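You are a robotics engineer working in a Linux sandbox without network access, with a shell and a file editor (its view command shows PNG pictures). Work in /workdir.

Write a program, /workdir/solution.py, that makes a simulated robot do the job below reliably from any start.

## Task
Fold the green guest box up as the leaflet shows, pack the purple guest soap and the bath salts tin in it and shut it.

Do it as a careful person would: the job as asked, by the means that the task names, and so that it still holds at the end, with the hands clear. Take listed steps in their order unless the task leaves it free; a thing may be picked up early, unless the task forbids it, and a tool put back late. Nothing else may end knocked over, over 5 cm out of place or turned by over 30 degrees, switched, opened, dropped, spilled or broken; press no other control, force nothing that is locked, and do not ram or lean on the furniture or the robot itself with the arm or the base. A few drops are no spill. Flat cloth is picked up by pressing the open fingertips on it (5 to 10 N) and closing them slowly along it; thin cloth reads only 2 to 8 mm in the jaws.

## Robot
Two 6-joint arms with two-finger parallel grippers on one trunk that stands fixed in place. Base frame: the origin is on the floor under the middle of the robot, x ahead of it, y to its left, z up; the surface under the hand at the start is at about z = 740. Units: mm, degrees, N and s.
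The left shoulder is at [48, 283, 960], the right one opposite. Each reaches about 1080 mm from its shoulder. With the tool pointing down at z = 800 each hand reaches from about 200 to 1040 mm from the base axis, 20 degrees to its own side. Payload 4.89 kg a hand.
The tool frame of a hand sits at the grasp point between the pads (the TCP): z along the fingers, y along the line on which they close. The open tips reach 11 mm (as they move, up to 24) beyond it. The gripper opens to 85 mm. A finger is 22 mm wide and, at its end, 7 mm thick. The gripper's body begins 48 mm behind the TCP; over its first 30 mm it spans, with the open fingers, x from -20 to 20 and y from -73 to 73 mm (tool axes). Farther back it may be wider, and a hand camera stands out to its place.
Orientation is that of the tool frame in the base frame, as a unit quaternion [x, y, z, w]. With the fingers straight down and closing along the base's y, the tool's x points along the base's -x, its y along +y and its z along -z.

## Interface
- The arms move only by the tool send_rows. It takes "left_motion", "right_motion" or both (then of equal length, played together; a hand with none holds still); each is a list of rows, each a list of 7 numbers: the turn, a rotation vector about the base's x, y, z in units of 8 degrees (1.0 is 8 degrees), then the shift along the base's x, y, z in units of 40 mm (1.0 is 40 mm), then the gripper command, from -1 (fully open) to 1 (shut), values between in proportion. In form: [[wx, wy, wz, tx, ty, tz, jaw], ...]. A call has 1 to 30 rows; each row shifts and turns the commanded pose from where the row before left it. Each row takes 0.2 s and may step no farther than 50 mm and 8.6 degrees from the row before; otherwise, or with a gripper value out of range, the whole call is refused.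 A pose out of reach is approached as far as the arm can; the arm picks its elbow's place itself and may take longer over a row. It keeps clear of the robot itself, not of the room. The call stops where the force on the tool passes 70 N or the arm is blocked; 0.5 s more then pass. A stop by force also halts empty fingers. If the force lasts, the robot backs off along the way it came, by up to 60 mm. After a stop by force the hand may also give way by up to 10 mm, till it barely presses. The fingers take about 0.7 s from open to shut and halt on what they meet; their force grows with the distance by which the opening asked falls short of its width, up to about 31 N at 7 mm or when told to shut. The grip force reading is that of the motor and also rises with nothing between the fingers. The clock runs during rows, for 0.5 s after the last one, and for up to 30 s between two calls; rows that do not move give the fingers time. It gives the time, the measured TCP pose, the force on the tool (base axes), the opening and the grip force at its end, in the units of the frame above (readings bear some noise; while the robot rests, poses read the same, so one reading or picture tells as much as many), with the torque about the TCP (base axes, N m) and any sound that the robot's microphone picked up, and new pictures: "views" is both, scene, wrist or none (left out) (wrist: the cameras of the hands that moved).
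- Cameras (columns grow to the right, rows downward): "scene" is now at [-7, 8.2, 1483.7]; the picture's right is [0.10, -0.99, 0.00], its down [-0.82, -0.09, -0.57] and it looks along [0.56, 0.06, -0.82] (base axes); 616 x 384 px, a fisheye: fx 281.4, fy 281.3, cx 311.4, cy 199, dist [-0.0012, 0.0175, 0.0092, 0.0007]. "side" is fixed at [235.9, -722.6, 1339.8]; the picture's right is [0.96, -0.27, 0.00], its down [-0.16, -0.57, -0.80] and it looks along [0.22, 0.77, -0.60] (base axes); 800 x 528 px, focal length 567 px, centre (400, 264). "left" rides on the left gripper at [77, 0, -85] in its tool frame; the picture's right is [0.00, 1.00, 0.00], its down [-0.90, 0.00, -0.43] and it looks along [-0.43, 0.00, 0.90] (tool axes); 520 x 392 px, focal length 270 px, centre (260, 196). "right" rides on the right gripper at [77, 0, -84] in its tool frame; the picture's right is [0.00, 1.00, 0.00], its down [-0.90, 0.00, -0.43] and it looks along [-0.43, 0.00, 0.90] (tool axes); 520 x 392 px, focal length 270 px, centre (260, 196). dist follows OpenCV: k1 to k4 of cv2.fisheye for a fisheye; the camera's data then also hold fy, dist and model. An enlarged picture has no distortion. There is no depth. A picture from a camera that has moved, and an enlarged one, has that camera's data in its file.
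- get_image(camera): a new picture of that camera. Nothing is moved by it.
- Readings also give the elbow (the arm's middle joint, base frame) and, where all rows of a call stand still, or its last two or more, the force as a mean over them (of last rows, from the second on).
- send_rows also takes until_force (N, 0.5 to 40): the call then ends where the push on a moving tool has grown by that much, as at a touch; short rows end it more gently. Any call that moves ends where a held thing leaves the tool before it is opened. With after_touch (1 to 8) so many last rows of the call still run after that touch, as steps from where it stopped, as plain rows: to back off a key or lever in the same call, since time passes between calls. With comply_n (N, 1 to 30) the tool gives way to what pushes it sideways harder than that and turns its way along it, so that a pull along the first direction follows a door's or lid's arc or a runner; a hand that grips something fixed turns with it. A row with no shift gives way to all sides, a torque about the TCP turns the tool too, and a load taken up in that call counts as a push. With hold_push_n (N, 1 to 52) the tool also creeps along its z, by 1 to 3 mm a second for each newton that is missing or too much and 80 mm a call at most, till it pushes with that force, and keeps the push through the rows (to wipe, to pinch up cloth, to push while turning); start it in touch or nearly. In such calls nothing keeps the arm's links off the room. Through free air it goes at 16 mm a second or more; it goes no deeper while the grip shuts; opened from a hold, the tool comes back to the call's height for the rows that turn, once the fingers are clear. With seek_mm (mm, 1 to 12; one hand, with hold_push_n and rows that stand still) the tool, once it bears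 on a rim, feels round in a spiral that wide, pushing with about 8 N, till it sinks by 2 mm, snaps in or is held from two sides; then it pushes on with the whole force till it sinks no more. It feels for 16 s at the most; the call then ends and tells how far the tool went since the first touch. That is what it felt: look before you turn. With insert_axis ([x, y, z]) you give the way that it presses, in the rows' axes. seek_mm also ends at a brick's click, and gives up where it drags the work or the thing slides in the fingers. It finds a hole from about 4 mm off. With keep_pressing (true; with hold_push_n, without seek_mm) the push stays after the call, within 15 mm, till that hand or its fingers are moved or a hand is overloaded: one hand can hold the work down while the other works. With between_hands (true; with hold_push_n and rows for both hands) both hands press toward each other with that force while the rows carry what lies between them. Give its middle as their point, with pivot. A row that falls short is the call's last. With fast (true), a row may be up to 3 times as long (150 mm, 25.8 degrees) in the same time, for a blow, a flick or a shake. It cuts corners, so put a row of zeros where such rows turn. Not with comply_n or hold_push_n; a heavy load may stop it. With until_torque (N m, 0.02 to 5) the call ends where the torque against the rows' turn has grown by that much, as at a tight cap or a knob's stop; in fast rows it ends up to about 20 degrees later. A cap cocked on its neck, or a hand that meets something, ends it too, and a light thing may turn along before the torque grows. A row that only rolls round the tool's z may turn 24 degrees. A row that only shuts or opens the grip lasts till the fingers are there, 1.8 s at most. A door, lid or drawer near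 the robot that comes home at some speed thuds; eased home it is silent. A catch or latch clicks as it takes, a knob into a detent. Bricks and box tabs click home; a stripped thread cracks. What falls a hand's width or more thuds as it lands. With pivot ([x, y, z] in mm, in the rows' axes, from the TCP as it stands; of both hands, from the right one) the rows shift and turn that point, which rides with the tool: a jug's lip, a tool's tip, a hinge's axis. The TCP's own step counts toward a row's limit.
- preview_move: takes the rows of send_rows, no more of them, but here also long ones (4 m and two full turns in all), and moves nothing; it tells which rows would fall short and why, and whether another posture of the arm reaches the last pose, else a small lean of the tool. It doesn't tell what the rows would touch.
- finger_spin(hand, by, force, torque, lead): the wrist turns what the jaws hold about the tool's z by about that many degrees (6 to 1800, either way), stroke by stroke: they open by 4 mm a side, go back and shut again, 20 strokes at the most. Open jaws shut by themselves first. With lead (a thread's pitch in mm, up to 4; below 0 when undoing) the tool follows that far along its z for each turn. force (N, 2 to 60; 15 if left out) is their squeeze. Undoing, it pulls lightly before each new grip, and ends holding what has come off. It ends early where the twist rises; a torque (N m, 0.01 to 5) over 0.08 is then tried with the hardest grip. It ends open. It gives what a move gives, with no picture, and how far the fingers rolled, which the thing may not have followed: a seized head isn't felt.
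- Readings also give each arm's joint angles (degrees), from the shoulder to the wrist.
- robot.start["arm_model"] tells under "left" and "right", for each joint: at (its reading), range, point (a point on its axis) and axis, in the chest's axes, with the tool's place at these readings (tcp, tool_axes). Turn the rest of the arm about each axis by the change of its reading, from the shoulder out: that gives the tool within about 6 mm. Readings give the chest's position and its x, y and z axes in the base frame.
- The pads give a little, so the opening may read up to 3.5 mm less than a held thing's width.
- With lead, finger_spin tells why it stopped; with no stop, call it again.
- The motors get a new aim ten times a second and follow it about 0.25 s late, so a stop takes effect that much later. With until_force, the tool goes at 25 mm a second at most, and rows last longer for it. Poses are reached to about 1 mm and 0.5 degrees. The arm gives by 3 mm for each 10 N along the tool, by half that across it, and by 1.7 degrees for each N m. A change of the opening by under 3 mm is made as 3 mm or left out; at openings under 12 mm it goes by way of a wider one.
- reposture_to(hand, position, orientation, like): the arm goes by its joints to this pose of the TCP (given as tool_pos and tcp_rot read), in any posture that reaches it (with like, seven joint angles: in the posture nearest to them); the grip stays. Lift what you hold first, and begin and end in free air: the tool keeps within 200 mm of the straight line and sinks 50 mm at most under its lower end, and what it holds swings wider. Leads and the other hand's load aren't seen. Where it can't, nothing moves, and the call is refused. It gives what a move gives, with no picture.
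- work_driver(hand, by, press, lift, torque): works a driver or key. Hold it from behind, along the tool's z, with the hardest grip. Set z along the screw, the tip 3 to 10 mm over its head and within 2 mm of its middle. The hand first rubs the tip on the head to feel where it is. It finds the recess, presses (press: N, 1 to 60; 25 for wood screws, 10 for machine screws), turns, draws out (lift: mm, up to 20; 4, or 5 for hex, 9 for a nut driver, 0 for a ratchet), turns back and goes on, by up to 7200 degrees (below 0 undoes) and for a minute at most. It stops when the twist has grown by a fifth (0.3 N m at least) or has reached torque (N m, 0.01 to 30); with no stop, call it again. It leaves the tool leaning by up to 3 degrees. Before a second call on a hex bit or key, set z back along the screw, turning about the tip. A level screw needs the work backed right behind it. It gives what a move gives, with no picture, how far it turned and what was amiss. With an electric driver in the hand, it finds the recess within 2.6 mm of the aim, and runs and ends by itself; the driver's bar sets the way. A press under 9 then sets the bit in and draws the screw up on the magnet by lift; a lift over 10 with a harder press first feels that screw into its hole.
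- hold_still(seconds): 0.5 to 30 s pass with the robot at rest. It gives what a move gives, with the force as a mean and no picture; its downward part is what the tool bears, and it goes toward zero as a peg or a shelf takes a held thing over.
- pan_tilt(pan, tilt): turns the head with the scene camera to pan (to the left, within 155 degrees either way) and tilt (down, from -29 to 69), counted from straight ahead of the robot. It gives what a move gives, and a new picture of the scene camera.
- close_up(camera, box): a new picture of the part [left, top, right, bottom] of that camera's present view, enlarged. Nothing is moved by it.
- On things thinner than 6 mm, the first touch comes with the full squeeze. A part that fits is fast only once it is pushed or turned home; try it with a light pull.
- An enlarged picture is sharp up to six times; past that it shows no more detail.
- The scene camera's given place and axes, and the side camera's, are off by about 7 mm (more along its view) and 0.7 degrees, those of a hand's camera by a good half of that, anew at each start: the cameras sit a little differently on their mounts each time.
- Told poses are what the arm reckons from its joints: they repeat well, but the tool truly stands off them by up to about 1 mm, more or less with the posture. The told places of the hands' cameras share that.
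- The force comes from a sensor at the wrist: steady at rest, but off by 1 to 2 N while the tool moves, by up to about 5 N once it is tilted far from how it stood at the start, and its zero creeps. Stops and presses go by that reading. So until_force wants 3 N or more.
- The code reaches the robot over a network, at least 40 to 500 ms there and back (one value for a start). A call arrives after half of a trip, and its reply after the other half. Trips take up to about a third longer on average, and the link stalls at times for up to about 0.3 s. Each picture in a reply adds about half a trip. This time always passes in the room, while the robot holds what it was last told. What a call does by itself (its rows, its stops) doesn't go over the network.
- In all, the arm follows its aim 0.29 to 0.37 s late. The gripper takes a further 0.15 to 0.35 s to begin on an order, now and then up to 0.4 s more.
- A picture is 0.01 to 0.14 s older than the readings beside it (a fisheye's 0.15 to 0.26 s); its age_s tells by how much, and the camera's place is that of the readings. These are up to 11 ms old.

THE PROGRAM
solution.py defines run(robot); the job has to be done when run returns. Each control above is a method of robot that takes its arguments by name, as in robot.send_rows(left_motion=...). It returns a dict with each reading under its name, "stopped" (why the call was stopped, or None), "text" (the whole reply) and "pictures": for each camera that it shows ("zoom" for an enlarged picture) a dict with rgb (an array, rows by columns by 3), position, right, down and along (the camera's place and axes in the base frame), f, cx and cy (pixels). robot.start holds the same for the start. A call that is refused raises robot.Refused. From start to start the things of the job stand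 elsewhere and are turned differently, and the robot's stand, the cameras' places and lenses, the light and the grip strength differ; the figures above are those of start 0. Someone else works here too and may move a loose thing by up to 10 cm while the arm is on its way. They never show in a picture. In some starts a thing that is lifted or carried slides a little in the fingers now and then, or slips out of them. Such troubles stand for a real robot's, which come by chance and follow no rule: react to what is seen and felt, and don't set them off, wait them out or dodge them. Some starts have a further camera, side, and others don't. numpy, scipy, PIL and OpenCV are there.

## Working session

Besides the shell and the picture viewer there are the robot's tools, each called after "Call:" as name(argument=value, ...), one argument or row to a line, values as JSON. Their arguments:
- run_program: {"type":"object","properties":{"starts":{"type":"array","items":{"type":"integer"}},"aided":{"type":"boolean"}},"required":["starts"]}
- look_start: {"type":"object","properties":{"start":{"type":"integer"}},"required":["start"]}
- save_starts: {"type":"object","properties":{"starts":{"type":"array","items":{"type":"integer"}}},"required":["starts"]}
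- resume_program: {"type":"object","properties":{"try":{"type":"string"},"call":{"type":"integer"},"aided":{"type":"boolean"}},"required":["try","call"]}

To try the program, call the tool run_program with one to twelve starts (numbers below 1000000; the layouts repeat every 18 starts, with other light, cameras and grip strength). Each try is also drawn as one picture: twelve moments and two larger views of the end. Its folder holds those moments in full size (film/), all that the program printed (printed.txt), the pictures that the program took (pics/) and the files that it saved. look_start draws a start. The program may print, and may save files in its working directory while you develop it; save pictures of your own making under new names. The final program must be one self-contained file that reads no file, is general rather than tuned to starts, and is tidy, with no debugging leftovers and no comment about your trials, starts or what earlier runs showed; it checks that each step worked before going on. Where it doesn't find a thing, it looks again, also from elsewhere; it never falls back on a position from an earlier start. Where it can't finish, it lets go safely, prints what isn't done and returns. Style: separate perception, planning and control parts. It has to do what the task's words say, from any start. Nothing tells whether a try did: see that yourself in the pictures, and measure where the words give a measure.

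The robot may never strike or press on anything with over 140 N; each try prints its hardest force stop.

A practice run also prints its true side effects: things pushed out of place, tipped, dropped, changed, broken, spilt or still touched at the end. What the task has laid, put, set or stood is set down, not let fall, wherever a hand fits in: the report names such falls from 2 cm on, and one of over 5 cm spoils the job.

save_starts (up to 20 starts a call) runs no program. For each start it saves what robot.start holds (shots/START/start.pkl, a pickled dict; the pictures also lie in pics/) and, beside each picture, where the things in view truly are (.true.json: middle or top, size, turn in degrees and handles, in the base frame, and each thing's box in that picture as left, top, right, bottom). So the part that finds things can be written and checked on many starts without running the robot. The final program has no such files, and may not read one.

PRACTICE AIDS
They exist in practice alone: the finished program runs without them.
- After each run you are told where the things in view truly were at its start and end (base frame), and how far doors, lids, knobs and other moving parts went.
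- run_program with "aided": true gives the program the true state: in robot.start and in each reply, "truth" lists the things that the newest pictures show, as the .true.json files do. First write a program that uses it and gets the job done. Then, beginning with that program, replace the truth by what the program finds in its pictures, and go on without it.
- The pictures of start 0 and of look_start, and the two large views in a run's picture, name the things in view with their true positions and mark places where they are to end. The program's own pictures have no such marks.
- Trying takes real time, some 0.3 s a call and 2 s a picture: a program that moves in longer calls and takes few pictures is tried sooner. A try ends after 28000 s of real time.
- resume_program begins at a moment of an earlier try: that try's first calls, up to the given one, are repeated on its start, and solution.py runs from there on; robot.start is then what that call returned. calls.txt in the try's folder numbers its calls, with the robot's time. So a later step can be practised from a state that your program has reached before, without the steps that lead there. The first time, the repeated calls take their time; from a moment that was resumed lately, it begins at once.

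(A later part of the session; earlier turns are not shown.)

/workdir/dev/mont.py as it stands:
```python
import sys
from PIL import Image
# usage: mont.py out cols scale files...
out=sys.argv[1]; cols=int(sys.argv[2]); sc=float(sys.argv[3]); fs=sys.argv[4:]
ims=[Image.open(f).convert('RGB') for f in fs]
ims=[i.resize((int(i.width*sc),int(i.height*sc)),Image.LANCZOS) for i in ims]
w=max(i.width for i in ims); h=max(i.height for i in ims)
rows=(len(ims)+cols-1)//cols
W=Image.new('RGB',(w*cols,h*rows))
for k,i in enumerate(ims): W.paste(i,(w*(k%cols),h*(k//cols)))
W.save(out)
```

```bash
cd /workdir; cat dev/lib.py; cat dev/steps.py; cat dev/e8.py; cat dev/e6.py
```

```text
import json
import numpy as np
from scipy.spatial.transform import Rotation as Rot
np.set_printoptions(precision=1, suppress=True, linewidth=200)
A = lambda *a: np.array(a, float)
def unit(v):
    v = np.asarray(v, float); return v / np.linalg.norm(v)
def ori(z, y):
    z = unit(z); y = unit(np.asarray(y, float) - z * np.dot(y, z))
    return Rot.from_matrix(np.column_stack([np.cross(y, z), y, z]))
def rx(a): return Rot.from_euler('x', a, degrees=True)
def ry(a): return Rot.from_euler('y', a, degrees=True)
def rz(a): return Rot.from_euler('z', a, degrees=True)
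DOWN = Rot.from_quat([0, 1, 0, 0])
def jaw(w): return float(np.clip(1 - 2 * w / 85.0, -1, 1))
def ext(w): return -35.3 + np.sqrt(59.4 ** 2 - (w / 2 - 5.33) ** 2)
def log(*a):
    with open('log.txt', 'a') as f: print(*a, file=f)
def fm(v, n=1): return '(' + ' '.join(f'{x + 0:.{n}f}'.replace('-0.0', '0') for x in v) + ')'
def short(seen): return ' '.join(''.join(w[0] for w in n.split()).upper() + f"={t['now']:.0f}" for n, t in sorted(seen.items()) if abs(t.get('now', 0)) > 1)
def at(tip, R, w=0, off=(0, 0, 0)):
    """waypoint that puts the point (off from the middle of the tips, tool axes) at tip"""
    return (np.asarray(tip) - R.apply(A(*off) + A(0, 0, ext(w))), R, w)
class Bot:
    def __init__(s, robot):
        s.r = robot; s.last = robot.start; s.truth = {}
        s.p = {h: A(*robot.start[h + '_tool_pos']) for h in ('left', 'right')}
        s.R = {h: Rot.from_quat(robot.start[h + '_tcp_rot']) for h in ('left', 'right')}
        s.w = {h: (lambda w: 0 if w < 2 else min(w, 85))(robot.start[h + '_gripper_width']) for h in ('left', 'right')}
        s.note(robot.start); s.n = 0; s.B = None; s.cams = {}
    def note(s, r):
        s.seen = {t['name'].replace('green guest box ', ''): t for t in r.get('truth') or []}
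        s.truth.update(s.seen)
    def sync(s, h):
        s.p[h] = A(*s.last[h + '_tool_pos']); s.R[h] = Rot.from_quat(s.last[h + '_tcp_rot'])
    def pos(s, h): return A(*s.last[h + '_tool_pos'])
    def tip(s, h): return s.pos(h) + Rot.from_quat(s.last[h + '_tcp_rot']).apply([0, 0, ext(s.last[h + '_gripper_width'])])
    def force(s, h): return A(*s.last[h + '_contact_force'])
    def rows(s, paths, step=30, turn=7):
        """paths: {hand: [(p,R,w),...]} same length"""
        n = max(len(v) for v in paths.values())
        cur = {h: (s.p[h], s.R[h], s.w[h]) for h in paths}
        out = {h: [] for h in paths}; s.owner = []
        for i in range(n):
            nxt = {}
            for h, v in paths.items():
                p, R, w = (list(v[min(i, len(v) - 1)]) + [None, None])[:3]
                nxt[h] = (cur[h][0] if p is None else np.asarray(p, float), cur[h][1] if R is None else R, cur[h][2] if w is None else w)
            k = 1
            for h in paths:
                k = max(k, int(np.ceil(np.linalg.norm(nxt[h][0] - cur[h][0]) / step - 1e-6)), int(np.ceil(np.degrees((nxt[h][1] * cur[h][1].inv()).magnitude()) / turn - 1e-6)))
            for h in paths:
                d = (nxt[h][0] - cur[h][0]) / k / 40; rv = np.degrees((nxt[h][1] * cur[h][1].inv()).as_rotvec()) / k / 8
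                out[h] += [[*map(float, rv), *map(float, d), jaw(nxt[h][2])]] * k
            cur = nxt; s.owner += [i] * k
        return out, cur
    def go(s, left=None, right=None, step=30, turn=7, views=None, tag='', carrying=False, **kw):
        paths = {h: v for h, v in (('left', left), ('right', right)) if v}
        out, cur = s.rows(paths, step, turn)
        n = len(next(iter(out.values())))
        stopped = None
        for i in range(0, n, 30):
            a = {h + '_motion': v[i:i + 30] for h, v in out.items()}
            if views and i + 30 >= n: a['views'] = views
            s.last = s.r.send_rows(**a, **kw); s.n += 1
            stopped = s.last['stopped']
            if stopped: break
        s.note(s.last)
        for h in paths: s.p[h], s.R[h], s.w[h] = cur[h]
        msg = f"#{s.n} {tag} t{s.last['clock']:.0f}"
        for h in paths:
            er = np.degrees((Rot.from_quat(s.last[h + '_tcp_rot']) * s.R[h].inv()).magnitude())
            msg += f" {h[0].upper()}{fm(s.B.inv(s.tip(h)))} e{fm(s.B.R.inv().apply(s.pos(h) - s.p[h]))} F{fm(s.B.R.inv().apply(s.force(h)), 0)}" + (f" {er:.0f}d" if er > 1.5 else '') + (f" w{s.last[h + '_gripper_width']:.1f}" if s.last[h + '_gripper_width'] > .5 else '')
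        rest = {h: [(s.p[h], s.R[h], s.w[h])] for h in s.p if h not in paths}
        if stopped or 'hold_push_n' in kw:
            for h in (s.p if stopped else paths): s.sync(h)
        extra = [l for l in s.last['text'].split('\n') if not l.startswith(('clock', 'left', 'right', 'chest', 'head', 'stops so far'))]
        extra = [e[:200] for e in extra if e and e != stopped]
        if tag or stopped or extra: log(msg, (stopped or '')[:66], *extra)
        if stopped and 'held thing left' in stopped and not carrying:
            k = s.owner[min(len(s.owner) - 1, i + int(stopped.split('row ')[1].split()[0]) - 1)]
            return s.go(**rest, **{h: v[min(k, len(v) - 1):] for h, v in paths.items()}, step=step, turn=turn, views=views, tag=tag, **kw)
        return s.last
    def pic(s, cam):
        r = s.r.get_image(camera=cam); s.n += 1; s.note(r); s.cams[cam] = r['pictures'][cam]; return r['pictures'][cam]
    def zoom(s, cam, point, size):
        c = s.cams.get(cam) or s.pic(cam)
        d = np.asarray(point) - c['position']; x, y, z = d @ c['right'], d @ c['down'], d @ c['along']
        if cam == 'scene':
            r = np.hypot(x, y); th = np.arctan2(r, z); u, v = c['cx'] + c['f'] * th * x / r, c['cy'] + c['f'] * th * y / r
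        else:
            u, v = c['cx'] + c['f'] * x / z, c['cy'] + c['f'] * y / z
        h = size / 2 * c['f'] / np.linalg.norm(d); k = 1.0 if cam == 'scene' else 0.66
        r = s.r.close_up(camera=cam, box=[max(0, int(u - h)), max(0, int(v - h * k)), min(c['rgb'].shape[1], int(u + h)), min(c['rgb'].shape[0], int(v + h * k))]); s.n += 1; s.note(r)
        return r['pictures']['zoom']
    def angles(s, tag=''):
        log(f'#{s.n}', tag, 'ANG', short(s.seen), *[('TILT', t['tilt']) for n, t in s.seen.items() if n == 'green guest box' and t['tilt']])
class Frame:
    def __init__(s, x, y, yaw, z=740.0):
        s.o = A(x, y, z); s.R = rz(yaw)
    def __call__(s, u, v, z): return s.o + s.R.apply([u, v, z])
    def inv(s, p): return s.R.inv().apply(np.asarray(p) - s.o)
POSES = [[439.3, -79.24, -1.35], [391.7, -129.51, 3.05], [343.33, -28.5, -5.98], [393.71, -115.51, 26.88], [407.51, -194.45, -27.0], [400.02, -186.45, 6.64], [362.08, -219.16, 19.12], [439.87, -98.7, 1.26], [387.8, -210.07, -8.89], [400.88, -24.38, 8.12], [365.0, -28.41, -14.86], [429.53, -28.92, -26.69], [345.56, -150.61, -4.51], [401.35, -230.7, -6.95], [391.42, -31.88, -1.29], [400.07, -29.93, 0.04], [343.39, -212.01, 17.14], [412.54, -187.03, 13.76]]
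def layout(robot):
    c = [t['centre'] for t in robot.start['truth'] if t['name'] == 'green guest box'][0]
    i = int(np.argmin([np.hypot(p[0] - c[0], p[1] - c[1]) for p in POSES]))
    return i, Frame(*POSES[i])

REF = {('green guest box', 'centre'): (0, 0), ('inside', 'top'): (0, -1.34), ('back wall', 'pivot'): (0, -62), ('front wall', 'pivot'): (0, 62), ('left side', 'pivot'): (81, 0), ('right side', 'pivot'): (-81, 0)}
FLAT = {'lid': ((0, -116.1), ['back wall']), 'lid flap': ((0, -232.95), ['back wall', 'lid']), 'left lid wing': ((77.4, -175.1), ['back wall', 'lid']), 'right lid wing': ((-77.4, -175.1), ['back wall', 'lid']),
        'wall top': ((0, 116.05), ['front wall']), 'inner wall': ((0, 120.7), ['front wall', 'wall top']), 'left back ear': ((108.7, -59.65), ['left side']), 'left front ear': ((108.7, 59.65), ['left side']),
        'right back ear': ((-108.7, -59.65), ['right side']), 'right front ear': ((-108.7, 59.65), ['right side'])}
def locate(b, cams=('scene',)):
    seen = {}
    for c in cams: b.pic(c); seen.update(b.seen)
    b.seen = seen; P = []; Q = []
    for (n, k), p in REF.items():
        if n in seen: P.append(p); Q.append(seen[n][k][:2])
    for n, (p, chain) in FLAT.items():
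        if n in seen and all(abs(b.truth.get(c, {'now': 9})['now']) < 4 for c in chain): P.append(p); Q.append(seen[n]['pivot'][:2])
    if len(P) < 2 or np.ptp(np.array(P), axis=0).max() < 50:
        b.angles('no fix'); return b.B
    P = np.array(P, float); Q = np.array(Q, float); p = P - P.mean(0); q = Q - Q.mean(0)
    a = np.degrees(np.arctan2((p[:, 0] * q[:, 1] - p[:, 1] * q[:, 0]).sum(), (p * q).sum()))
    o = Q.mean(0) - rz(a).apply([*P.mean(0), 0])[:2]
    B = Frame(*o, a)
    log(f'#{b.n} LOC moved', fm(b.B.inv(B.o)[:2]), round(np.degrees((B.R * b.B.R.inv()).as_rotvec()[2]), 1), short(seen), *[('TILT', t['tilt']) for n, t in seen.items() if n == 'green guest box' and t['tilt']])
    b.B = B
    return B
U, V, Z = A(1, 0, 0), A(0, 1, 0), A(0, 0, 1)
STILL = [(None,)]; DRY = False
def sind(a): return np.sin(np.radians(a))
def cosd(a): return np.cos(np.radians(a))
def hand(cam, lean=0, toward=V):
    """box-frame orientation: fingers down, camera toward cam, body leaning toward a side"""
    return Rot.from_rotvec(np.radians(lean) * np.cross(Z, toward)) * ori(-Z, np.cross(-Z, cam))
def W(b, p, R, w=0, off=(0, 0, 0)): return at(b.B(*p), b.B.R * R, w, off)
def where(b, h, off=(0, 0, 0)): return b.B.inv(b.tip(h) + Rot.from_quat(b.last[h + '_tcp_rot']).apply(A(*off)))
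def F(b, h): return b.B.R.inv().apply(b.force(h))
def mine(h): return V if h == 'left' else -V
def hover(b, h, z=110):
    p = b.p[h].copy(); p[2] = max(p[2], 740 + z + 24); return (p,)
def move(b, h, path, tag='', **kw): return b.go(**{h: path}, step=45, turn=8.5, tag=tag, **kw)
def hold(b, h, u, v, lean=30, z=1.5, depth=10, approach=True, w=0):
    R = hand(mine(h), lean, mine(h)); o = (11, 0, 0)
    path = [hover(b, h), W(b, (u, v, 100), R, w, o)] if approach else []
    move(b, h, path + [W(b, (u, v, z + k), R, w, o) for k in (10, 3, -1, -depth / 2, -depth)], 'hold')
def unhold(b, h, z=100):
    p = b.p[h]
    move(b, h, [(p + 6 * Z, None, b.w[h] + 4), (p + 14 * Z,), (p + (z + 8) * Z,)])
class Edge:
    """poses of a slightly open hand whose fingers' narrow faces push a panel's edge"""
    def __init__(s, b, hinge, out, L, cam, side, w=24):
        s.b, s.H, s.out, s.L, s.cam, s.side, s.w = b, A(*hinge, 0), out, L, cam, side, w
        s.corners = np.array([(x, y * (w / 2 + 5.2), 0) for x in (-11, 11) for y in (-1, 1)]); s.dz = 0; s.lean = 1
    def R(s, rho, psi):
        return Rot.from_rotvec(np.radians(psi) * np.cross(s.side, s.out)) * Rot.from_rotvec(np.radians(s.lean) * np.cross(Z, -s.out)) * hand(s.cam, rho, s.side)
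    def __call__(s, x, z, rho=12, psi=-5):
        R = s.R(rho, psi); c = R.apply(s.corners)
        return W(s.b, s.H + (x - (c @ s.out).min()) * s.out + (z + s.dz - c[:, 2].min()) * Z, R, s.w)
    def where(s, h):
        c = np.array([where(s.b, h, o) for o in s.corners]) - s.H
        return (c @ s.out).min(), c[:, 2].min()
    def arc(s, t, e=0, drop=10):
        n = A(sind(t), -cosd(t)); d = A(cosd(t), sind(t))
        if t < 90: return s(s.L * d[0] + .75 * n[0] - e, max(1, s.L * d[1] + .75 - drop))
        return s(*(A(0, .75) + (s.L - drop) * d + .75 * n))
def lift(b, h, E, approach=True, gap=6, skim=.3):
    L = E.L; E.dz = 0; P = lambda x, z: E(x, z, -1, 4)
    move(b, h, ([hover(b, h), P(L + gap, 100)] if approach else []) + [P(L + gap, 12), P(L + gap, 5)])
    ez = E.where(h)[1] - 5; f0 = F(b, h)
    move(b, h, [P(L + gap, z - ez) for z in (2, 0, -1.5, -2.5)])
    zt = 0 if DRY else E.where(h)[1]; E.dz = zt - ez
    x = L - 2
    move(b, h, [P(L + gap, skim + .6), P(L + gap, skim), P(L + gap / 2, skim), P(L, skim), P(x, skim)], f'engage zt={zt:.1f}')
    for k in range(4):
        f = F(b, h) - f0
        if f @ E.out - .6 * max(0, f[2]) > 2 or DRY: break
        if E.where(h)[1] - zt > 1.2 or k == 3:
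            move(b, h, [P(x, 5), P(L + gap, 12)]); return False
        x -= 1.7; move(b, h, [P(x, skim)], 'more')
    H = E.H; E.H = H + (0 if DRY else E.where(h)[0] - L) * E.out
    b.go(**{h: [E(L - 1.8, skim, 1, 4), E(L - 1.9, .6, 4, 4), E(L - 2, .8, 8, 4), E(L - 2.2, 1, 12, 4), E(L - 2.6, 1, 12, 0), E(L - 3.2, 1)] + [E.arc(t, 3, 6.5) for t in (11, 16, 21, 27, 33)]}, tag='handover')
    f = F(b, h) - f0; fr = f @ E.out
    if fr > 2 or DRY: return True
    E.H = H; move(b, h, [E(L + gap, 15)])
    return False
def raise_edge(b, h, E, **kw):
    for k, skim in enumerate((.3, 0, .5, -.3, .2, .6)):
        if lift(b, h, E, approach=k == 0, skim=skim, **kw): return
        locate(b)
    raise SystemExit('no lift')
def fold(b, hinge, out, L, cam, side, over, h='right'):
    E = Edge(b, hinge, out, L, cam, side); raise_edge(b, h, E)
    b.go(**{h: [E.arc(42, 2.5, 7), E.arc(52, 1.5, 9), E.arc(64, .5, 11)] + [E.arc(t, 0, 12) for t in np.linspace(76, over, 7)] + STILL}, tag='over')
    b.pic('scene'); b.angles('over')
    b.go(**{h: [E.arc(t, 0, 12) for t in np.linspace(over, 90, 4)[1:]] + [E(22, L - 12), E(22, 100)]})
def ear(b, h, su, sv, over=158, z=23, r=40):
    """su: which side (sign of u), sv: front +1 or back -1"""
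    R = hand(sv * V); H = A(81 * su, 59.6 * sv, z); inw = -su * U; fw = sv * V
    def P(a):
        d2 = inw * sind(a) + fw * cosd(a); n2 = -inw * cosd(a) + fw * sind(a)
        c = H + r * d2 + 0.75 * n2 + 11 * fw - 12 * inw * np.clip((105 - a) / 30, 0, 1)
        w = max(16, (c - H) @ inw + np.interp(a, [105, 135], [30, .75])) if a < 150 else (c - H) @ inw + .75
        return W(b, c - inw * w / 2, R, w)
    p0 = P(0); s = b.B.R.apply(-inw * 20)
    move(b, h, [hover(b, h, 90), (p0[0] + s + 66 * Z, *p0[1:]), (p0[0] + s, *p0[1:])])
    b.go(**{h: [P(a) for a in (0, 15, 30, 45, 60, 75, 90, 105, 120, 135, 148, over)] + STILL * 2}, tag='ear')
    b.pic('scene'); b.angles('over')
    p = P(105)
    b.go(**{h: [P(135), p, p, (p[0] + 20 * Z,), (p[0] + 66 * Z,)]})
def park(b, h, z=130):
    v = 200 if h == 'left' else -260
    move(b, h, [hover(b, h), W(b, (-20, v, z), hand(mine(h)))])
def shot(b, u=0, v=0, size=330):
    b.zoom('scene', b.B(u, v, 20), size)
def sides(b):
    hold(b, 'left', 15, 35, w=32)
    fold(b, (-81, -22), -U, 54.4, -U, -V, 146); locate(b)
    unhold(b, 'left', 12); hold(b, 'left', -15, 35, approach=False, w=32)
    fold(b, (81, -25), U, 54.4, -U, -V, 146)
    locate(b)
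def ears(b):
    ear(b, 'right', -1, -1); ear(b, 'right', 1, -1); park(b, 'right')
    unhold(b, 'left'); park(b, 'left'); locate(b); shot(b)
    hold(b, 'right', 0, -12, lean=30, w=24)
    ear(b, 'left', -1, 1); ear(b, 'left', 1, 1); park(b, 'left'); locate(b); shot(b)
PROFILE = A((0, 0), (5.2, 0), (12, 6), (12, 35))
def front_pose(b, th, phi, d, beta, w, margin=0, cam=-U):
    """inner finger on the inner wall's outer face at d from its hinge"""
    dirn = lambda a: cosd(a) * V + sind(a) * Z
    nrm = lambda a: sind(a) * V - cosd(a) * Z
    H1 = A(0, 62, .75) + 54 * dirn(th) + 4.7 * dirn(th + np.interp(phi, [0, 110, 180], [0, 24, 60])); a = th + phi
    e = cosd(beta) * V - sind(beta) * Z; up = sind(beta) * V + cosd(beta) * Z
    if a < 90:
        edge = H1 + 51.6 * dirn(a) + .75 * nrm(a); drop = min(20 if a < 60 else 15, edge[2] - 2.5)
        p = edge + 12 * e - drop * up
    else:
        pts = [-y * e + s * up for y, s in PROFILE[:3]]
        q = min(pts, key=lambda q: q @ nrm(a))
        p = H1 + d * dirn(a) + .75 * nrm(a) - q
    if w is None: w = max(0, (.75 + margin - (p - A(0, 62, .75)) @ nrm(th)) / (e @ nrm(th)))
    return W(b, p + e * w / 2, hand(cam, beta, V), w)
def front(b):
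    E = Edge(b, (0, 120.7), V, 51.6, V, -U); raise_edge(b, 'left', E, gap=5)
    b.go(left=[E.arc(45, 2.5, 7), E.arc(58, 1.5, 9), E.arc(72, .5, 11), E.arc(60, 0, 13), E(62, 22)], tag='inner up')
    b.pic('scene'); b.angles('lifted')
    P = lambda *a: front_pose(b, *a)
    R = hand(-U)
    move(b, 'left', [W(b, (0, 186, 20), R)]); b.go(left=[W(b, (0, 184, 3), R)] + [P(0, 24, 42, 0, 0), P(4, 34, 42, 0, 0), P(10, 43, 42, 0, 0), P(17, 48, 42, 0, 0), P(25, 52, 42, 0, 0), P(35, 52, 40, 0, 0), P(45, 52, 38, 0, 0)], tag='raise1')
    b.pic('scene'); b.angles('45/52')
    roll(b)
def roll(b):
    P = lambda *a: front_pose(b, *a)
    b.go(left=[P(53, 60, 38, 0, 12), P(61, 63, 38, 2, 22), P(68, 66, 38, 6, 32), P(73, 70, 37, 10, 42)], tag='raise2')
    b.pic('scene'); b.angles('73/70')
    b.go(left=[P(76, 80, 36, 16, None, 14), P(77, 92, 36, 21, None, 10), P(78, 102, 36, 24, None, 8)], tag='roll1')
    b.pic('scene'); b.angles('78/102'); shot(b, 0, 50, 260)
    b.go(left=[P(81, 112, 36, 23, None, 4), P(84, 122, 36, 20, None, 1)] + STILL, tag='roll2')
    b.pic('scene'); b.angles('84/122'); shot(b, 0, 50, 260)
    b.go(left=[P(87, 134, 36, 16, None), P(89, 146, 36, 11, None)] + STILL, tag='roll3')
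    b.pic('scene'); b.angles('89/146'); shot(b, 0, 50, 260)
    b.go(left=[P(90, 158, 36, 6, None), P(90, 168, 36, 2, None)] + STILL * 2, tag='roll4')
    b.pic('scene'); b.angles('90/168')
    b.go(left=[P(90, 178, 36, 0, 4)] + STILL * 4, tag='pinch')
    b.pic('scene'); b.angles('90/178'); shot(b, 0, 50, 260)
    b.go(left=[(b.p['left'] - 5 * Z,)] + STILL, tag='down')
    b.pic('scene'); b.angles('down')
    b.go(left=[(None, None, 24)] + STILL * 2, tag='open')
    b.pic('scene'); b.angles('open')
    move(b, 'left', [(b.p['left'] + 70 * Z,)]); park(b, 'left'); locate(b); shot(b, 0, 50, 260)
def run(robot):
    b=Bot(robot); b.B=Frame(*POSES[3]); locate(b)
    b.p['right']=b.p['right']-10*Z; b.w['right']=24
    roll(b)
def run(robot):
    b=Bot(robot); i,b.B=layout(robot)
    sides(b); ears(b); front(b)
    unhold(b,'right'); park(b,'right'); locate(b); shot(b)
```

```bash
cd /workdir
cat runs/016_start3/log.txt; cat runs/015_start3/log.txt; ls runs/016_start3 runs/016_start3/pics; cat dev/show.sh; cat runs/014_start3/calls.txt | tail -30
```

```text
#1 LOC moved (1.0 -0.9) -0.1 FW=36 IW=54 LBE=88 LFE=84 LS=72 RBE=85 RFE=84 RS=73 WT=13
#2 raise2 t110 L(-0.2 75.3 76.1) e(-0.2 0.6 0.6) F(-1 -0 3) w42.9 
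#3 73/70 ANG FW=73 IW=60 LBE=88 LFE=84 LS=72 RBE=85 RFE=84 RS=73 WT=11
#4 roll1 t113 L(1.2 56.1 56.9) e(1.2 -1.5 6.9) F(-1 -5 14) w49.9 
#5 78/102 ANG FW=88 IW=67 LBE=88 LFE=105 LS=74 RBE=85 RFE=104 RS=75 WT=12
#7 roll2 t115 L(1.1 44.4 52.4) e(1.0 -4.9 13.9) F(-2 -10 28) 3d w42.0 
#8 84/122 ANG FW=95 IW=72 LBE=88 LFE=119 LS=80 RBE=85 RFE=118 RS=80 WT=11
#10 roll3 t117 L(1.0 42.1 54.6) e(0.9 -7.4 26.8) F(-3 -8 54) 4d w33.7 
#11 89/146 ANG FW=95 IW=74 LBE=88 LFE=120 LS=81 RBE=85 RFE=119 RS=81 WT=12
#13 roll4 t119 L(1.7 42.7 57.2) e(1.6 -11.0 34.1) F(-2 6 10) 7d w28.4 stopped in row 3 (left hand): the held thing left the tool; the co
#14 roll4 t120 L(2.3 42.0 58.5) e(0.6 -0.8 1.9) F(-2 2 9) w16.1 R(1.7 -4.2 6.8) e(1.6 -1.5 9.8) F(-4 -2 33) w26.0 
#15 90/168 ANG FW=95 IW=77 LBE=88 LFE=122 LS=82 RBE=85 RFE=122 RS=82 WT=10
#16 pinch t122 L(3.0 41.4 60.2) e(2.8 -14.3 38.9) F(-1 0 9) 5d w4.0 stopped in row 4 (left hand): the force on the tool passed its lim
#17 90/178 ANG FW=99 IW=67 LBE=88 LFE=129 LS=78 RBE=85 RFE=129 RS=78 WT=9
#19 down t124 L(2.9 39.5 59.9) e(-0.1 -1.8 4.6) F(-1 -1 15) w0.9 
#20 down ANG FW=101 IW=65 LBE=88 LFE=132 LS=77 RBE=85 RFE=132 RS=77 WT=10
#21 open t128 L(3.0 40.6 61.3) e(0 -0.8 5.8) F(-0 0 1) w23.5 
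#22 open ANG FW=106 IW=51 LBE=88 LFE=134 LS=72 RBE=85 RFE=134 RS=72 WT=5
#25 LOC moved (1.2 -7.6) -0.3 FW=59 IW=42 LBE=88 LFE=84 LS=70 RBE=85 RFE=84 RS=70 WT=2
#1 LOC moved (0.7 -0.5) -0.1 LBE=88 LFE=84 LS=72 RBE=85 RFE=84 RS=73
#4 engage zt=0.5 t97 L(0.6 185.0 1.0) e(0.6 2.5 0.4) F(1 8 2) w24.0 
#5 handover t100 L(-0.7 177.3 26.3) e(-0.5 2.7 0.4) F(-1 6 1) w24.0 
#6 inner up t102 L(0.6 196.6 26.1) e(0.7 0.9 0.6) F(-0 -1 0) w24.0 
#7 lifted ANG IW=23 LBE=88 LFE=84 LS=72 RBE=85 RFE=84 RS=73 WT=1
#9 raise1 t108 L(1.1 111.0 75.9) e(1.2 1.2 0.8) F(-1 1 0) 
#10 45/52 ANG FW=36 IW=54 LBE=88 LFE=84 LS=72 RBE=85 RFE=84 RS=73 WT=13
#11 raise2 t110 L(1.5 54.8 73.9) e(1.4 0.4 1.9) F(-1 -0 2) w42.0 
#12 90/60 ANG FW=90 IW=50 LBE=88 LFE=100 LS=73 RBE=85 RFE=99 RS=74 WT=10
#14 roll1 t113 L(1.7 42.5 56.3) e(1.6 -0.6 13.6) F(-0 1 29) 2d w47.3 
#15 90/105 ANG FW=96 IW=58 LBE=88 LFE=114 LS=77 RBE=85 RFE=114 RS=77 WT=15
#17 roll2 t115 L(1.9 41.9 56.7) e(1.8 -7.6 30.2) F(-4 -9 61) 5d w44.0 
#18 90/150 ANG FW=96 IW=66 LBE=88 LFE=117 LS=79 RBE=85 RFE=117 RS=79 WT=14
#20 pinch t118 L(1.9 58.7 31.9) e(1.8 -0.1 3.5) F(0 -2 6) w71.9 
#21 90/178 ANG FW=74 IW=81 LBE=88 LFE=88 LS=78 RBE=85 RFE=88 RS=78 WT=11
#23 open t125 L(2.2 57.8 32.1) e(2.1 -0.9 6.1) F(0 -1 5) w63.1 
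#24 open ANG FW=72 IW=83 LBE=88 LFE=86 LS=79 RBE=85 RFE=86 RS=79 WT=11
#27 LOC moved (0.6 -0.3) -0.0 FW=52 IW=48 LBE=88 LFE=84 LS=75 RBE=85 RFE=84 RS=76 WT=3
#31 LOC moved (-0.1 0) -0.0 FW=52 IW=48 LBE=88 LFE=84 RBE=85 RFE=84 WT=3
runs/016_start3:
calls.txt
film
film.png
log.txt
pics
printed.txt
solution.py

runs/016_start3/pics:
075_scene.json
075_scene.png
076_scene.json
076_scene.png
078_scene.json
078_scene.png
080_scene.json
080_scene.png
081_zoom.json
081_zoom.png
083_scene.json
083_scene.png
084_zoom.json
084_zoom.png
086_scene.json
086_scene.png
087_zoom.json
087_zoom.png
090_scene.json
090_scene.png
092_scene.json
092_scene.png
093_zoom.json
093_zoom.png
095_scene.json
095_scene.png
097_scene.json
097_scene.png
100_scene.json
100_scene.png
101_zoom.json
101_zoom.png
#!/bin/sh
# show.sh nruns cols scale : last runs' logs + montage of zooms
cd /workdir; RS=$(ls -d runs/* | tail -${1:-1}); date; P=""
for R in $RS; do echo $R; cut -c1-${W:-220} $R/log.txt | tail -n +${FROM:-1}; tail -n 6 $R/printed.txt; P="$P $(ls $R/pics/*zoom.png 2>/dev/null)"; done
python3 dev/mont.py dev/a.png ${2:-4} ${3:-0.5} $P
50 96.1 s send_rows
51 99.2 s send_rows
52 101.3 s send_rows
53 101.5 s get_image
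54 104.7 s send_rows
55 107.2 s send_rows
56 107.4 s get_image
57 109.6 s send_rows
58 109.8 s get_image
59 110.2 s close_up
60 112.6 s send_rows
61 112.8 s get_image
62 113.2 s close_up
63 114.9 s send_rows
64 115.1 s get_image
65 115.5 s close_up
66 117.5 s send_rows
67 117.7 s get_image
68 118.0 s close_up
69 120.2 s send_rows
70 120.5 s get_image
71 121.8 s send_rows
72 125.1 s send_rows
73 125.3 s get_image
74 125.7 s close_up
75 127.4 s send_rows
76 128.4 s send_rows
77 130.9 s send_rows
78 131.2 s get_image
79 131.5 s close_up
```

View /workdir/start0/pics/000_scene.png

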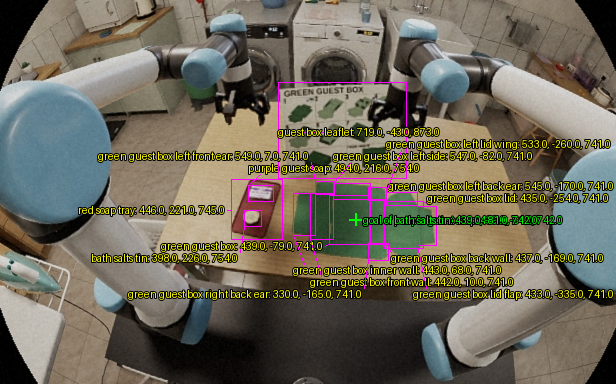

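View /workdir/dev/a.png

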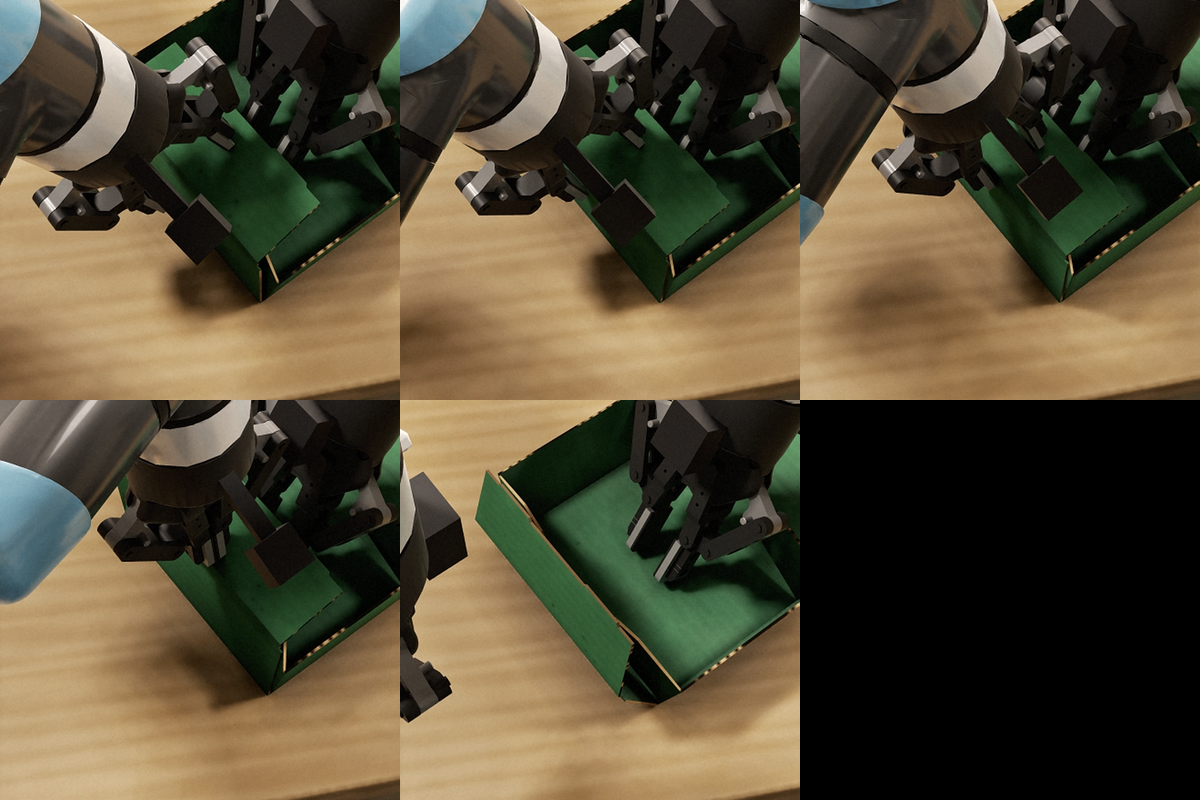

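```bash
cd /workdir; cat dev/dry.py; cat dev/kin.py; cat dev/mont.py; cat dev/rect.py
```

```text
"""dry run of solution.py with a kinematic mock: joint limits, arm-arm and leaflet clearance"""
import sys,json,glob,pickle,numpy as np,os
sys.path.insert(0,'/workdir/dev'); import kin
from scipy.spatial.transform import Rotation as Rot
class Mock:
    def __init__(s,n):
        s.start=pickle.load(open(f'/workdir/shots/{n}/start.pkl','rb')); th={}
        for f in glob.glob(f'/workdir/shots/{n}/pics/*.true.json'):
            for t in json.load(open(f))['things']: th[t['name']]=t
        s.start['truth']=list(th.values()); s.st=dict(s.start); s.st['text']=''; s.st['stopped']=None; s.arm={h:kin.Arm(h) for h in('left','right')}
        s.p={h:np.array(s.start[h+'_tool_pos']) for h in s.arm}; s.R={h:Rot.from_quat(s.start[h+'_tcp_rot']) for h in s.arm}
        s.q={h:np.array(s.start[h+'_joint angles'])[kin.IDX] for h in s.arm}; s.w={h:85 for h in s.arm}; s.n=0; s.rep=[]; s.t=0
        L=th['guest box leaflet']; a=np.radians(L['yaw']+90); s.ld=np.array([np.cos(a),np.sin(a),0]); s.lc=np.array([*L['centre'][:2],740])-96.5*s.ld
    def leaf(s,caps):
        best=(1e9,'')
        for n,(a,b,r) in caps.items():
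            for p in (a,(a+b)/2,b):
                d=p-s.lc; x=d@s.ld; y=abs(d@np.cross([0,0,1],s.ld)); t=np.clip((x*185+d[2]*265)/(185**2+265**2),0,1)
                best=min(best,(np.linalg.norm([x-185*t,d[2]-265*t,max(0,y-210)])-r,n))
        return best
    def send_rows(s,left_motion=None,right_motion=None,**kw):
        s.n+=1; M={h:m for h,m in(('left',left_motion),('right',right_motion)) if m}; N=len(next(iter(M.values()))); s.t+=N*.2+.9
        for i in range(N):
            for h,m in M.items():
                r=np.array(m[i]); s.p[h]=s.p[h]+40*r[3:6]; s.R[h]=Rot.from_rotvec(np.radians(8*r[:3]))*s.R[h]; s.w[h]=85*(1-r[6])/2
                s.q[h],e=s.arm[h].ik(s.p[h],s.R[h],s.q[h]); lim=s.arm[h].lim; mg=np.minimum(s.q[h]-lim[:,0],lim[:,1]-s.q[h]); mg[4]=min(mg[4],abs(s.q[h][4]))
                s.rep.append(('joint',mg.min() if e<1 else -99,s.n,f'{h} j{mg.argmin()}'))
            C={h:s.arm[h].capsules(s.q[h],s.w[h]) for h in s.arm}
            d,nm=kin.clearance(C['left'],C['right']); s.rep.append(('arms',d,s.n,nm))
            for h in M:
                d,nm=s.leaf(C[h]); s.rep.append(('leaflet',d,s.n,h+' '+nm))
                s.rep.append(('table',)+min((min(a[2],b[2])-r-740,s.n,h+' '+n) for n,(a,b,r) in C[h].items() if n[0]!='f' and n!='link2'))
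        for h in s.arm:
            s.st.update({h+'_tool_pos':list(s.p[h]),h+'_tcp_rot':list(s.R[h].as_quat()),h+'_gripper_width':round(s.w[h],1),h+'_contact_force':[0,0,0]})
        s.st['clock']=round(s.t,1); return s.st
    def get_image(s,camera): s.n+=1; return s.st
    def close_up(s,**k): s.n+=1; return {**s.st,'pictures':{'zoom':None}}
    def hold_still(s,**k): s.n+=1; return s.st
if __name__=='__main__':
    import runpy; os.makedirs('/tmp/dry',exist_ok=True); os.chdir('/tmp/dry')
    for n in ([int(a) for a in sys.argv[1:]] or range(18)):
        if os.path.exists('log.txt'): os.remove('log.txt')
        m=Mock(n); g={}; exec(open('/workdir/solution.py').read(),g); g['DRY']=True; g['run'](m)
        print(n,f't={m.t:.0f}',*[f'{k} {r[1]:.0f} #{r[2]} {r[3]};' for k in('joint','arms','leaflet','table') for r in [min(x for x in m.rep if x[0]==k)]])
import pickle, numpy as np
from scipy.spatial.transform import Rotation as Rot
AM = pickle.load(open('/workdir/shots/0/start.pkl','rb'))['arm_model']
IDX=[0,1,3,4,5,6]
def rod(a,t):
    K=np.array([[0,-a[2],a[1]],[a[2],0,-a[0]],[-a[1],a[0],0]]); return np.eye(3)+np.sin(t)*K+(1-np.cos(t))*K@K
class Arm:
    def __init__(s,h):
        m=AM[h]; s.q0=np.array(m['at'])[IDX]; s.lim=np.array(m['range'])[IDX]
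        s.pt=np.array(m['point'])[IDX]+[0,0,960]; s.ax=np.array(m['axis'])[IDX]; s.ax/=np.linalg.norm(s.ax,axis=1)[:,None]
        s.tcp=np.array(m['tcp'])+[0,0,960]; s.R0=Rot.from_matrix(np.array(m['tool_axes']).T).as_matrix()
    def fk(s,q):
        R=np.eye(3); t=np.zeros(3); P=[];X=[]
        for p,a,d in zip(s.pt,s.ax,np.radians(q-s.q0)):
            P.append(R@p+t); X.append(R@a); Q=rod(a,d); t=t+R@(p-Q@p); R=R@Q
        return R@s.tcp+t,R@s.R0,np.array(P),np.array(X)
    def ik(s,p,R,q):
        q=q.copy(); R=R.as_matrix()
        for it in range(40):
            c,C,P,X=s.fk(q); e=np.r_[p-c,200*Rot.from_matrix(R@C.T).as_rotvec()]
            if np.linalg.norm(e)<0.2: break
            J=np.vstack([np.cross(X,c-P).T,200*X.T]); d=np.degrees(np.linalg.solve(J.T@J+1e0*np.eye(6),J.T@e)); q+=d*min(1,15/np.abs(d).max())
        return q,np.linalg.norm(e)
    def capsules(s,q,w=0):
        c,C,P,X=s.fk(q); n=X[1]; T=lambda *v: c+C@np.array(v,float)
        e0=P[2]-n*np.dot(P[2]-P[1],n); fa=P[3]-n*np.dot(P[3]-P[2],n)
        out={'upper':(P[1],e0,55),'elbow':(e0,P[2],58),'fore':(P[2],fa,42),'w1':(P[3]+unit(P[3]-P[4])*45,P[4],42),'w2':(P[4],T(0,0,-242),42),'w3':(T(0,0,-275),T(0,0,-95),42),
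          'cam':(T(80,-20,-92),T(80,20,-92),20),'link':(T(0,-45,-62),T(0,45,-62),21),'link2':(T(0,-w/2-13,-25),T(0,w/2+13,-25),20)}
        for sg in(-1,1): out['f%d'%sg]=(T(0,sg*(w/2+4),-20),T(0,sg*(w/2+4),13 if w<50 else 3),11)
        return out
def unit(v): return v/np.linalg.norm(v)
def segd(a,b,c,d):
    u=b-a;v=d-c;w=a-c;A=u@u;Bv=u@v;C=v@v;D=u@w;E=v@w;den=A*C-Bv*Bv
    s=np.clip((Bv*E-C*D)/den,0,1) if den>1e-9 else 0.
    t=np.clip((Bv*s+E)/max(C,1e-9),0,1); s=np.clip((Bv*t-D)/max(A,1e-9),0,1)
    return np.linalg.norm(w+s*u-t*v)
def clearance(L,R):
    return min((segd(a[0],a[1],b[0],b[1])-a[2]-b[2],n+'/'+m) for n,a in L.items() for m,b in R.items())
if __name__=='__main__':
    for h,p,qq in(('left',[450.5,330.1,999.4],[0,1,0,0]),('right',[599.7,-369.6,772.9],[0.793,0.609,0,0])):
        a=Arm(h); print(a.ik(np.array(p),Rot.from_quat(qq),a.q0))
import sys
from PIL import Image
# usage: mont.py out cols scale files...
out=sys.argv[1]; cols=int(sys.argv[2]); sc=float(sys.argv[3]); fs=sys.argv[4:]
ims=[Image.open(f).convert('RGB') for f in fs]
ims=[i.resize((int(i.width*sc),int(i.height*sc)),Image.LANCZOS) for i in ims]
w=max(i.width for i in ims); h=max(i.height for i in ims)
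rows=(len(ims)+cols-1)//cols
W=Image.new('RGB',(w*cols,h*rows))
for k,i in enumerate(ims): W.paste(i,(w*(k%cols),h*(k//cols)))
W.save(out)
import json,sys,numpy as np,cv2
from PIL import Image
from scipy.spatial.transform import Rotation as Rot
# rectify the two top-down wrist pictures of run 003 to the box frame
outs=[]
for k in (1,2):
    c=json.load(open(f'/workdir/runs/003_start0/pics/00{k}_right.json')); im=np.array(Image.open(f'/workdir/runs/003_start0/pics/00{k}_right.png').convert('RGB'))
    s=3.4; V,U=np.meshgrid(np.arange(-290,185,1/s),np.arange(-145,0,1/s))
    R=Rot.from_euler('z',-1.35,degrees=True).as_matrix()
    P=np.stack([U,V,U*0+1.5],-1)@R.T+[439.3,-79.24,740]-c['position']
    z=P@c['along']; x=c['cx']+c['f']*(P@c['right'])/z-0.5; y=c['cy']+c['f']*(P@c['down'])/z-0.5
    o=cv2.remap(im,x.astype('f4'),y.astype('f4'),cv2.INTER_CUBIC)
    for v in range(-280,185,20):
        X=int((v+290)*s); cv2.line(o,(X,0),(X,8),(0,0,255),1); cv2.putText(o,str(v),(X-14,22),0,0.4,(0,0,255),1)
    for u in range(-140,0,20):
        Y=int((u+145)*s); cv2.line(o,(0,Y),(8,Y),(0,0,255),1); cv2.putText(o,str(u),(10,Y+4),0,0.4,(0,0,255),1)
    outs.append(o)
    g=o[...,1].astype(int)-o[...,0]; m=(g>15).astype('u1'); cs,_=cv2.findContours(m,cv2.RETR_LIST,cv2.CHAIN_APPROX_NONE)
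    for cc in cs:
        if len(cc)>100:
            a=cv2.approxPolyDP(cc,2.0,True)[:,0]; print(k,[(round(-145+p[1]/s,1),round(-290+p[0]/s,1)) for p in a.tolist() if -145+p[1]/s<-32 or len(cc)<400])
Image.fromarray(np.vstack(outs)).save('/workdir/dev/a.png')
```

```bash
cd /workdir; ls runs/003_start0/pics | head -30; python3 -c "
import json
t=json.load(open('shots/3/pics/000_scene.true.json')) if __import__('os').path.exists('shots/3/pics/000_scene.true.json') else None
print(json.dumps(t)[:3500])"; ls shots/3 shots/3/pics
```

```text
000_left.json
000_left.png
000_right.json
000_right.png
000_scene.json
000_scene.png
000_side.json
000_side.png
001_left.json
001_left.png
001_right.json
001_right.png
002_right.json
002_right.png
{"time_s": 0.0, "things": [{"name": "green guest box", "centre": [394.0, -115.0, 741.0], "size": [162.0, 124.0, 2.0], "yaw": -153.0, "tilt": 0, "foot_top_z": [740.0, 742.0], "box": [286, 210, 350, 269]}, {"name": "purple guest soap", "centre": [441.0, 224.0, 754.0], "size": [72.0, 46.0, 18.0], "yaw": 47.0, "tilt": 0, "foot_top_z": [745.0, 763.0], "box": [195, 228, 220, 252]}, {"name": "green guest box inside", "top": [394.0, -117.0, 742.0], "size": [136.0, 91.0], "yaw": -153.0}, {"name": "bath salts tin", "centre": [374.0, 293.0, 754.0], "size": [50.0, 50.0, 19.0], "yaw": 36.0, "tilt": 0, "foot_top_z": [745.0, 764.0], "box": [177, 253, 196, 271]}, {"name": "guest box leaflet", "centre": [745.0, -129.0, 873.0], "size": [420.0, 193.0, 265.0], "yaw": -95.0, "tilt": 0, "foot_top_z": [740.0, 1005.0], "box": [233, 88, 365, 181]}, {"name": "red soap tray", "centre": [407.0, 258.0, 745.0], "size": [115.0, 210.0, 11.0], "yaw": 44.0, "tilt": 0, "foot_top_z": [740.0, 751.0], "box": [163, 219, 233, 290]}, {"name": "green guest box left lid wing", "centre":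 [561.0, -230.0, 741.0], "handles": [[584.0, -234.0, 741.0]], "moves": "turns", "axis": [0.45, -0.89, 0.0], "pivot": [542.0, -237.0, 741.0], "now": 0.0, "shut_open": [90.0, 0.0], "box": [330, 181, 355, 203]}, {"name": "green guest box left back ear", "centre": [530.0, -146.0, 741.0], "handles": [[530.0, -171.0, 741.0]], "moves": "turns", "axis": [-0.89, -0.45, 0.0], "pivot": [517.0, -120.0, 741.0], "now": 0.0, "shut_open": [90.0, 0.0], "box": [306, 194, 330, 210]}, {"name": "green guest box left front ear", "centre": [450.0, 13.0, 741.0], "handles": [[430.0, 28.0, 741.0]], "moves": "turns", "axis": [0.89, 0.45, 0.0], "pivot": [464.0, -13.0, 741.0], "now": -0.0, "shut_open": [90.0, 0.0], "box": [263, 219, 285, 241]}, {"name": "green guest box lid", "centre": [473.0, -271.0, 741.0], "moves": "turns", "axis": [-0.89, -0.45, 0.0], "pivot": [446.0, -219.0, 741.0], "now": -0.0, "shut_open": [90.0, 0.0], "box": [330, 186, 387, 235]}, {"name": "green guest box lid flap", "centre": [509.0, -344.0, 741.0], "handles": [[517.0, -358.0, 741.0]], "moves": "turns", "axis": [-0.89, -0.45, 0.0], "pivot": [499.0, -323.0, 741.0], "now": -0.0, "shut_open": [90.0, 0.0], "box": [357, 183, 394, 215]}, {"name": "green guest box left side", "centre": [490.0, -67.0, 741.0], "moves": "turns", "axis": [0.45, -0.89, 0.0], "pivot": [466.0, -79.0, 741.0], "now": -0.0, "shut_open": [90.0, 0.0], "box": [278, 202, 316, 230]}, {"name": "green guest box back wall", "centre": [434.0, -195.0, 741.0], "moves": "turns", "axis": [-0.89, -0.45, 0.0], "pivot": [422.0, -171.0, 741.0], "now": -0.0, "shut_open": [90.0, 0.0], "box": [318, 203, 364, 246]}, {"name": "green guest box inner wall", "centre": [327.0, 16.0, 741.0], "handles": [[319.0, 33.0, 741.0]], "moves": "turns", "axis": [0.89, 0.45, 0.0], "pivot": [339.0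, -8.0, 741.0], "now": -0.0, "shut_open": [90.0, 0.0], "box": [257, 242, 300, 291]}, {"name": "green guest box right lid wing", "centre": [387.0, -318.0, 741.0], "handles": [[376.0, -339.0, 741.0]], "moves": "turns", "axis": [-0.45, 0.89, 0.0], "pivot": [404.0, -307.0, 741.0], "now": 0.0, "shut_open": [90.0, 0.0], "box": [364, 217, 393, 238]}, {"name": "green guest box wall top", "centre": [340.0, -10.0, 741.0], "moves": "turns", "axis": [0.89, 0.45, 0.0], "pivot": [341.0, -12.0, 741.0], "now": -0.0, "shut_open": [90.0, 0.0], "box": [271, 241, 303, 281]}]}
shots/3:
pics
start.pkl

shots/3/pics:
000_left.json
000_left.png
000_left.true.json
000_right.json
000_right.png
000_right.true.json
000_scene.json
000_scene.png
000_scene.true.json
000_side.json
000_side.png
000_side.true.json
```

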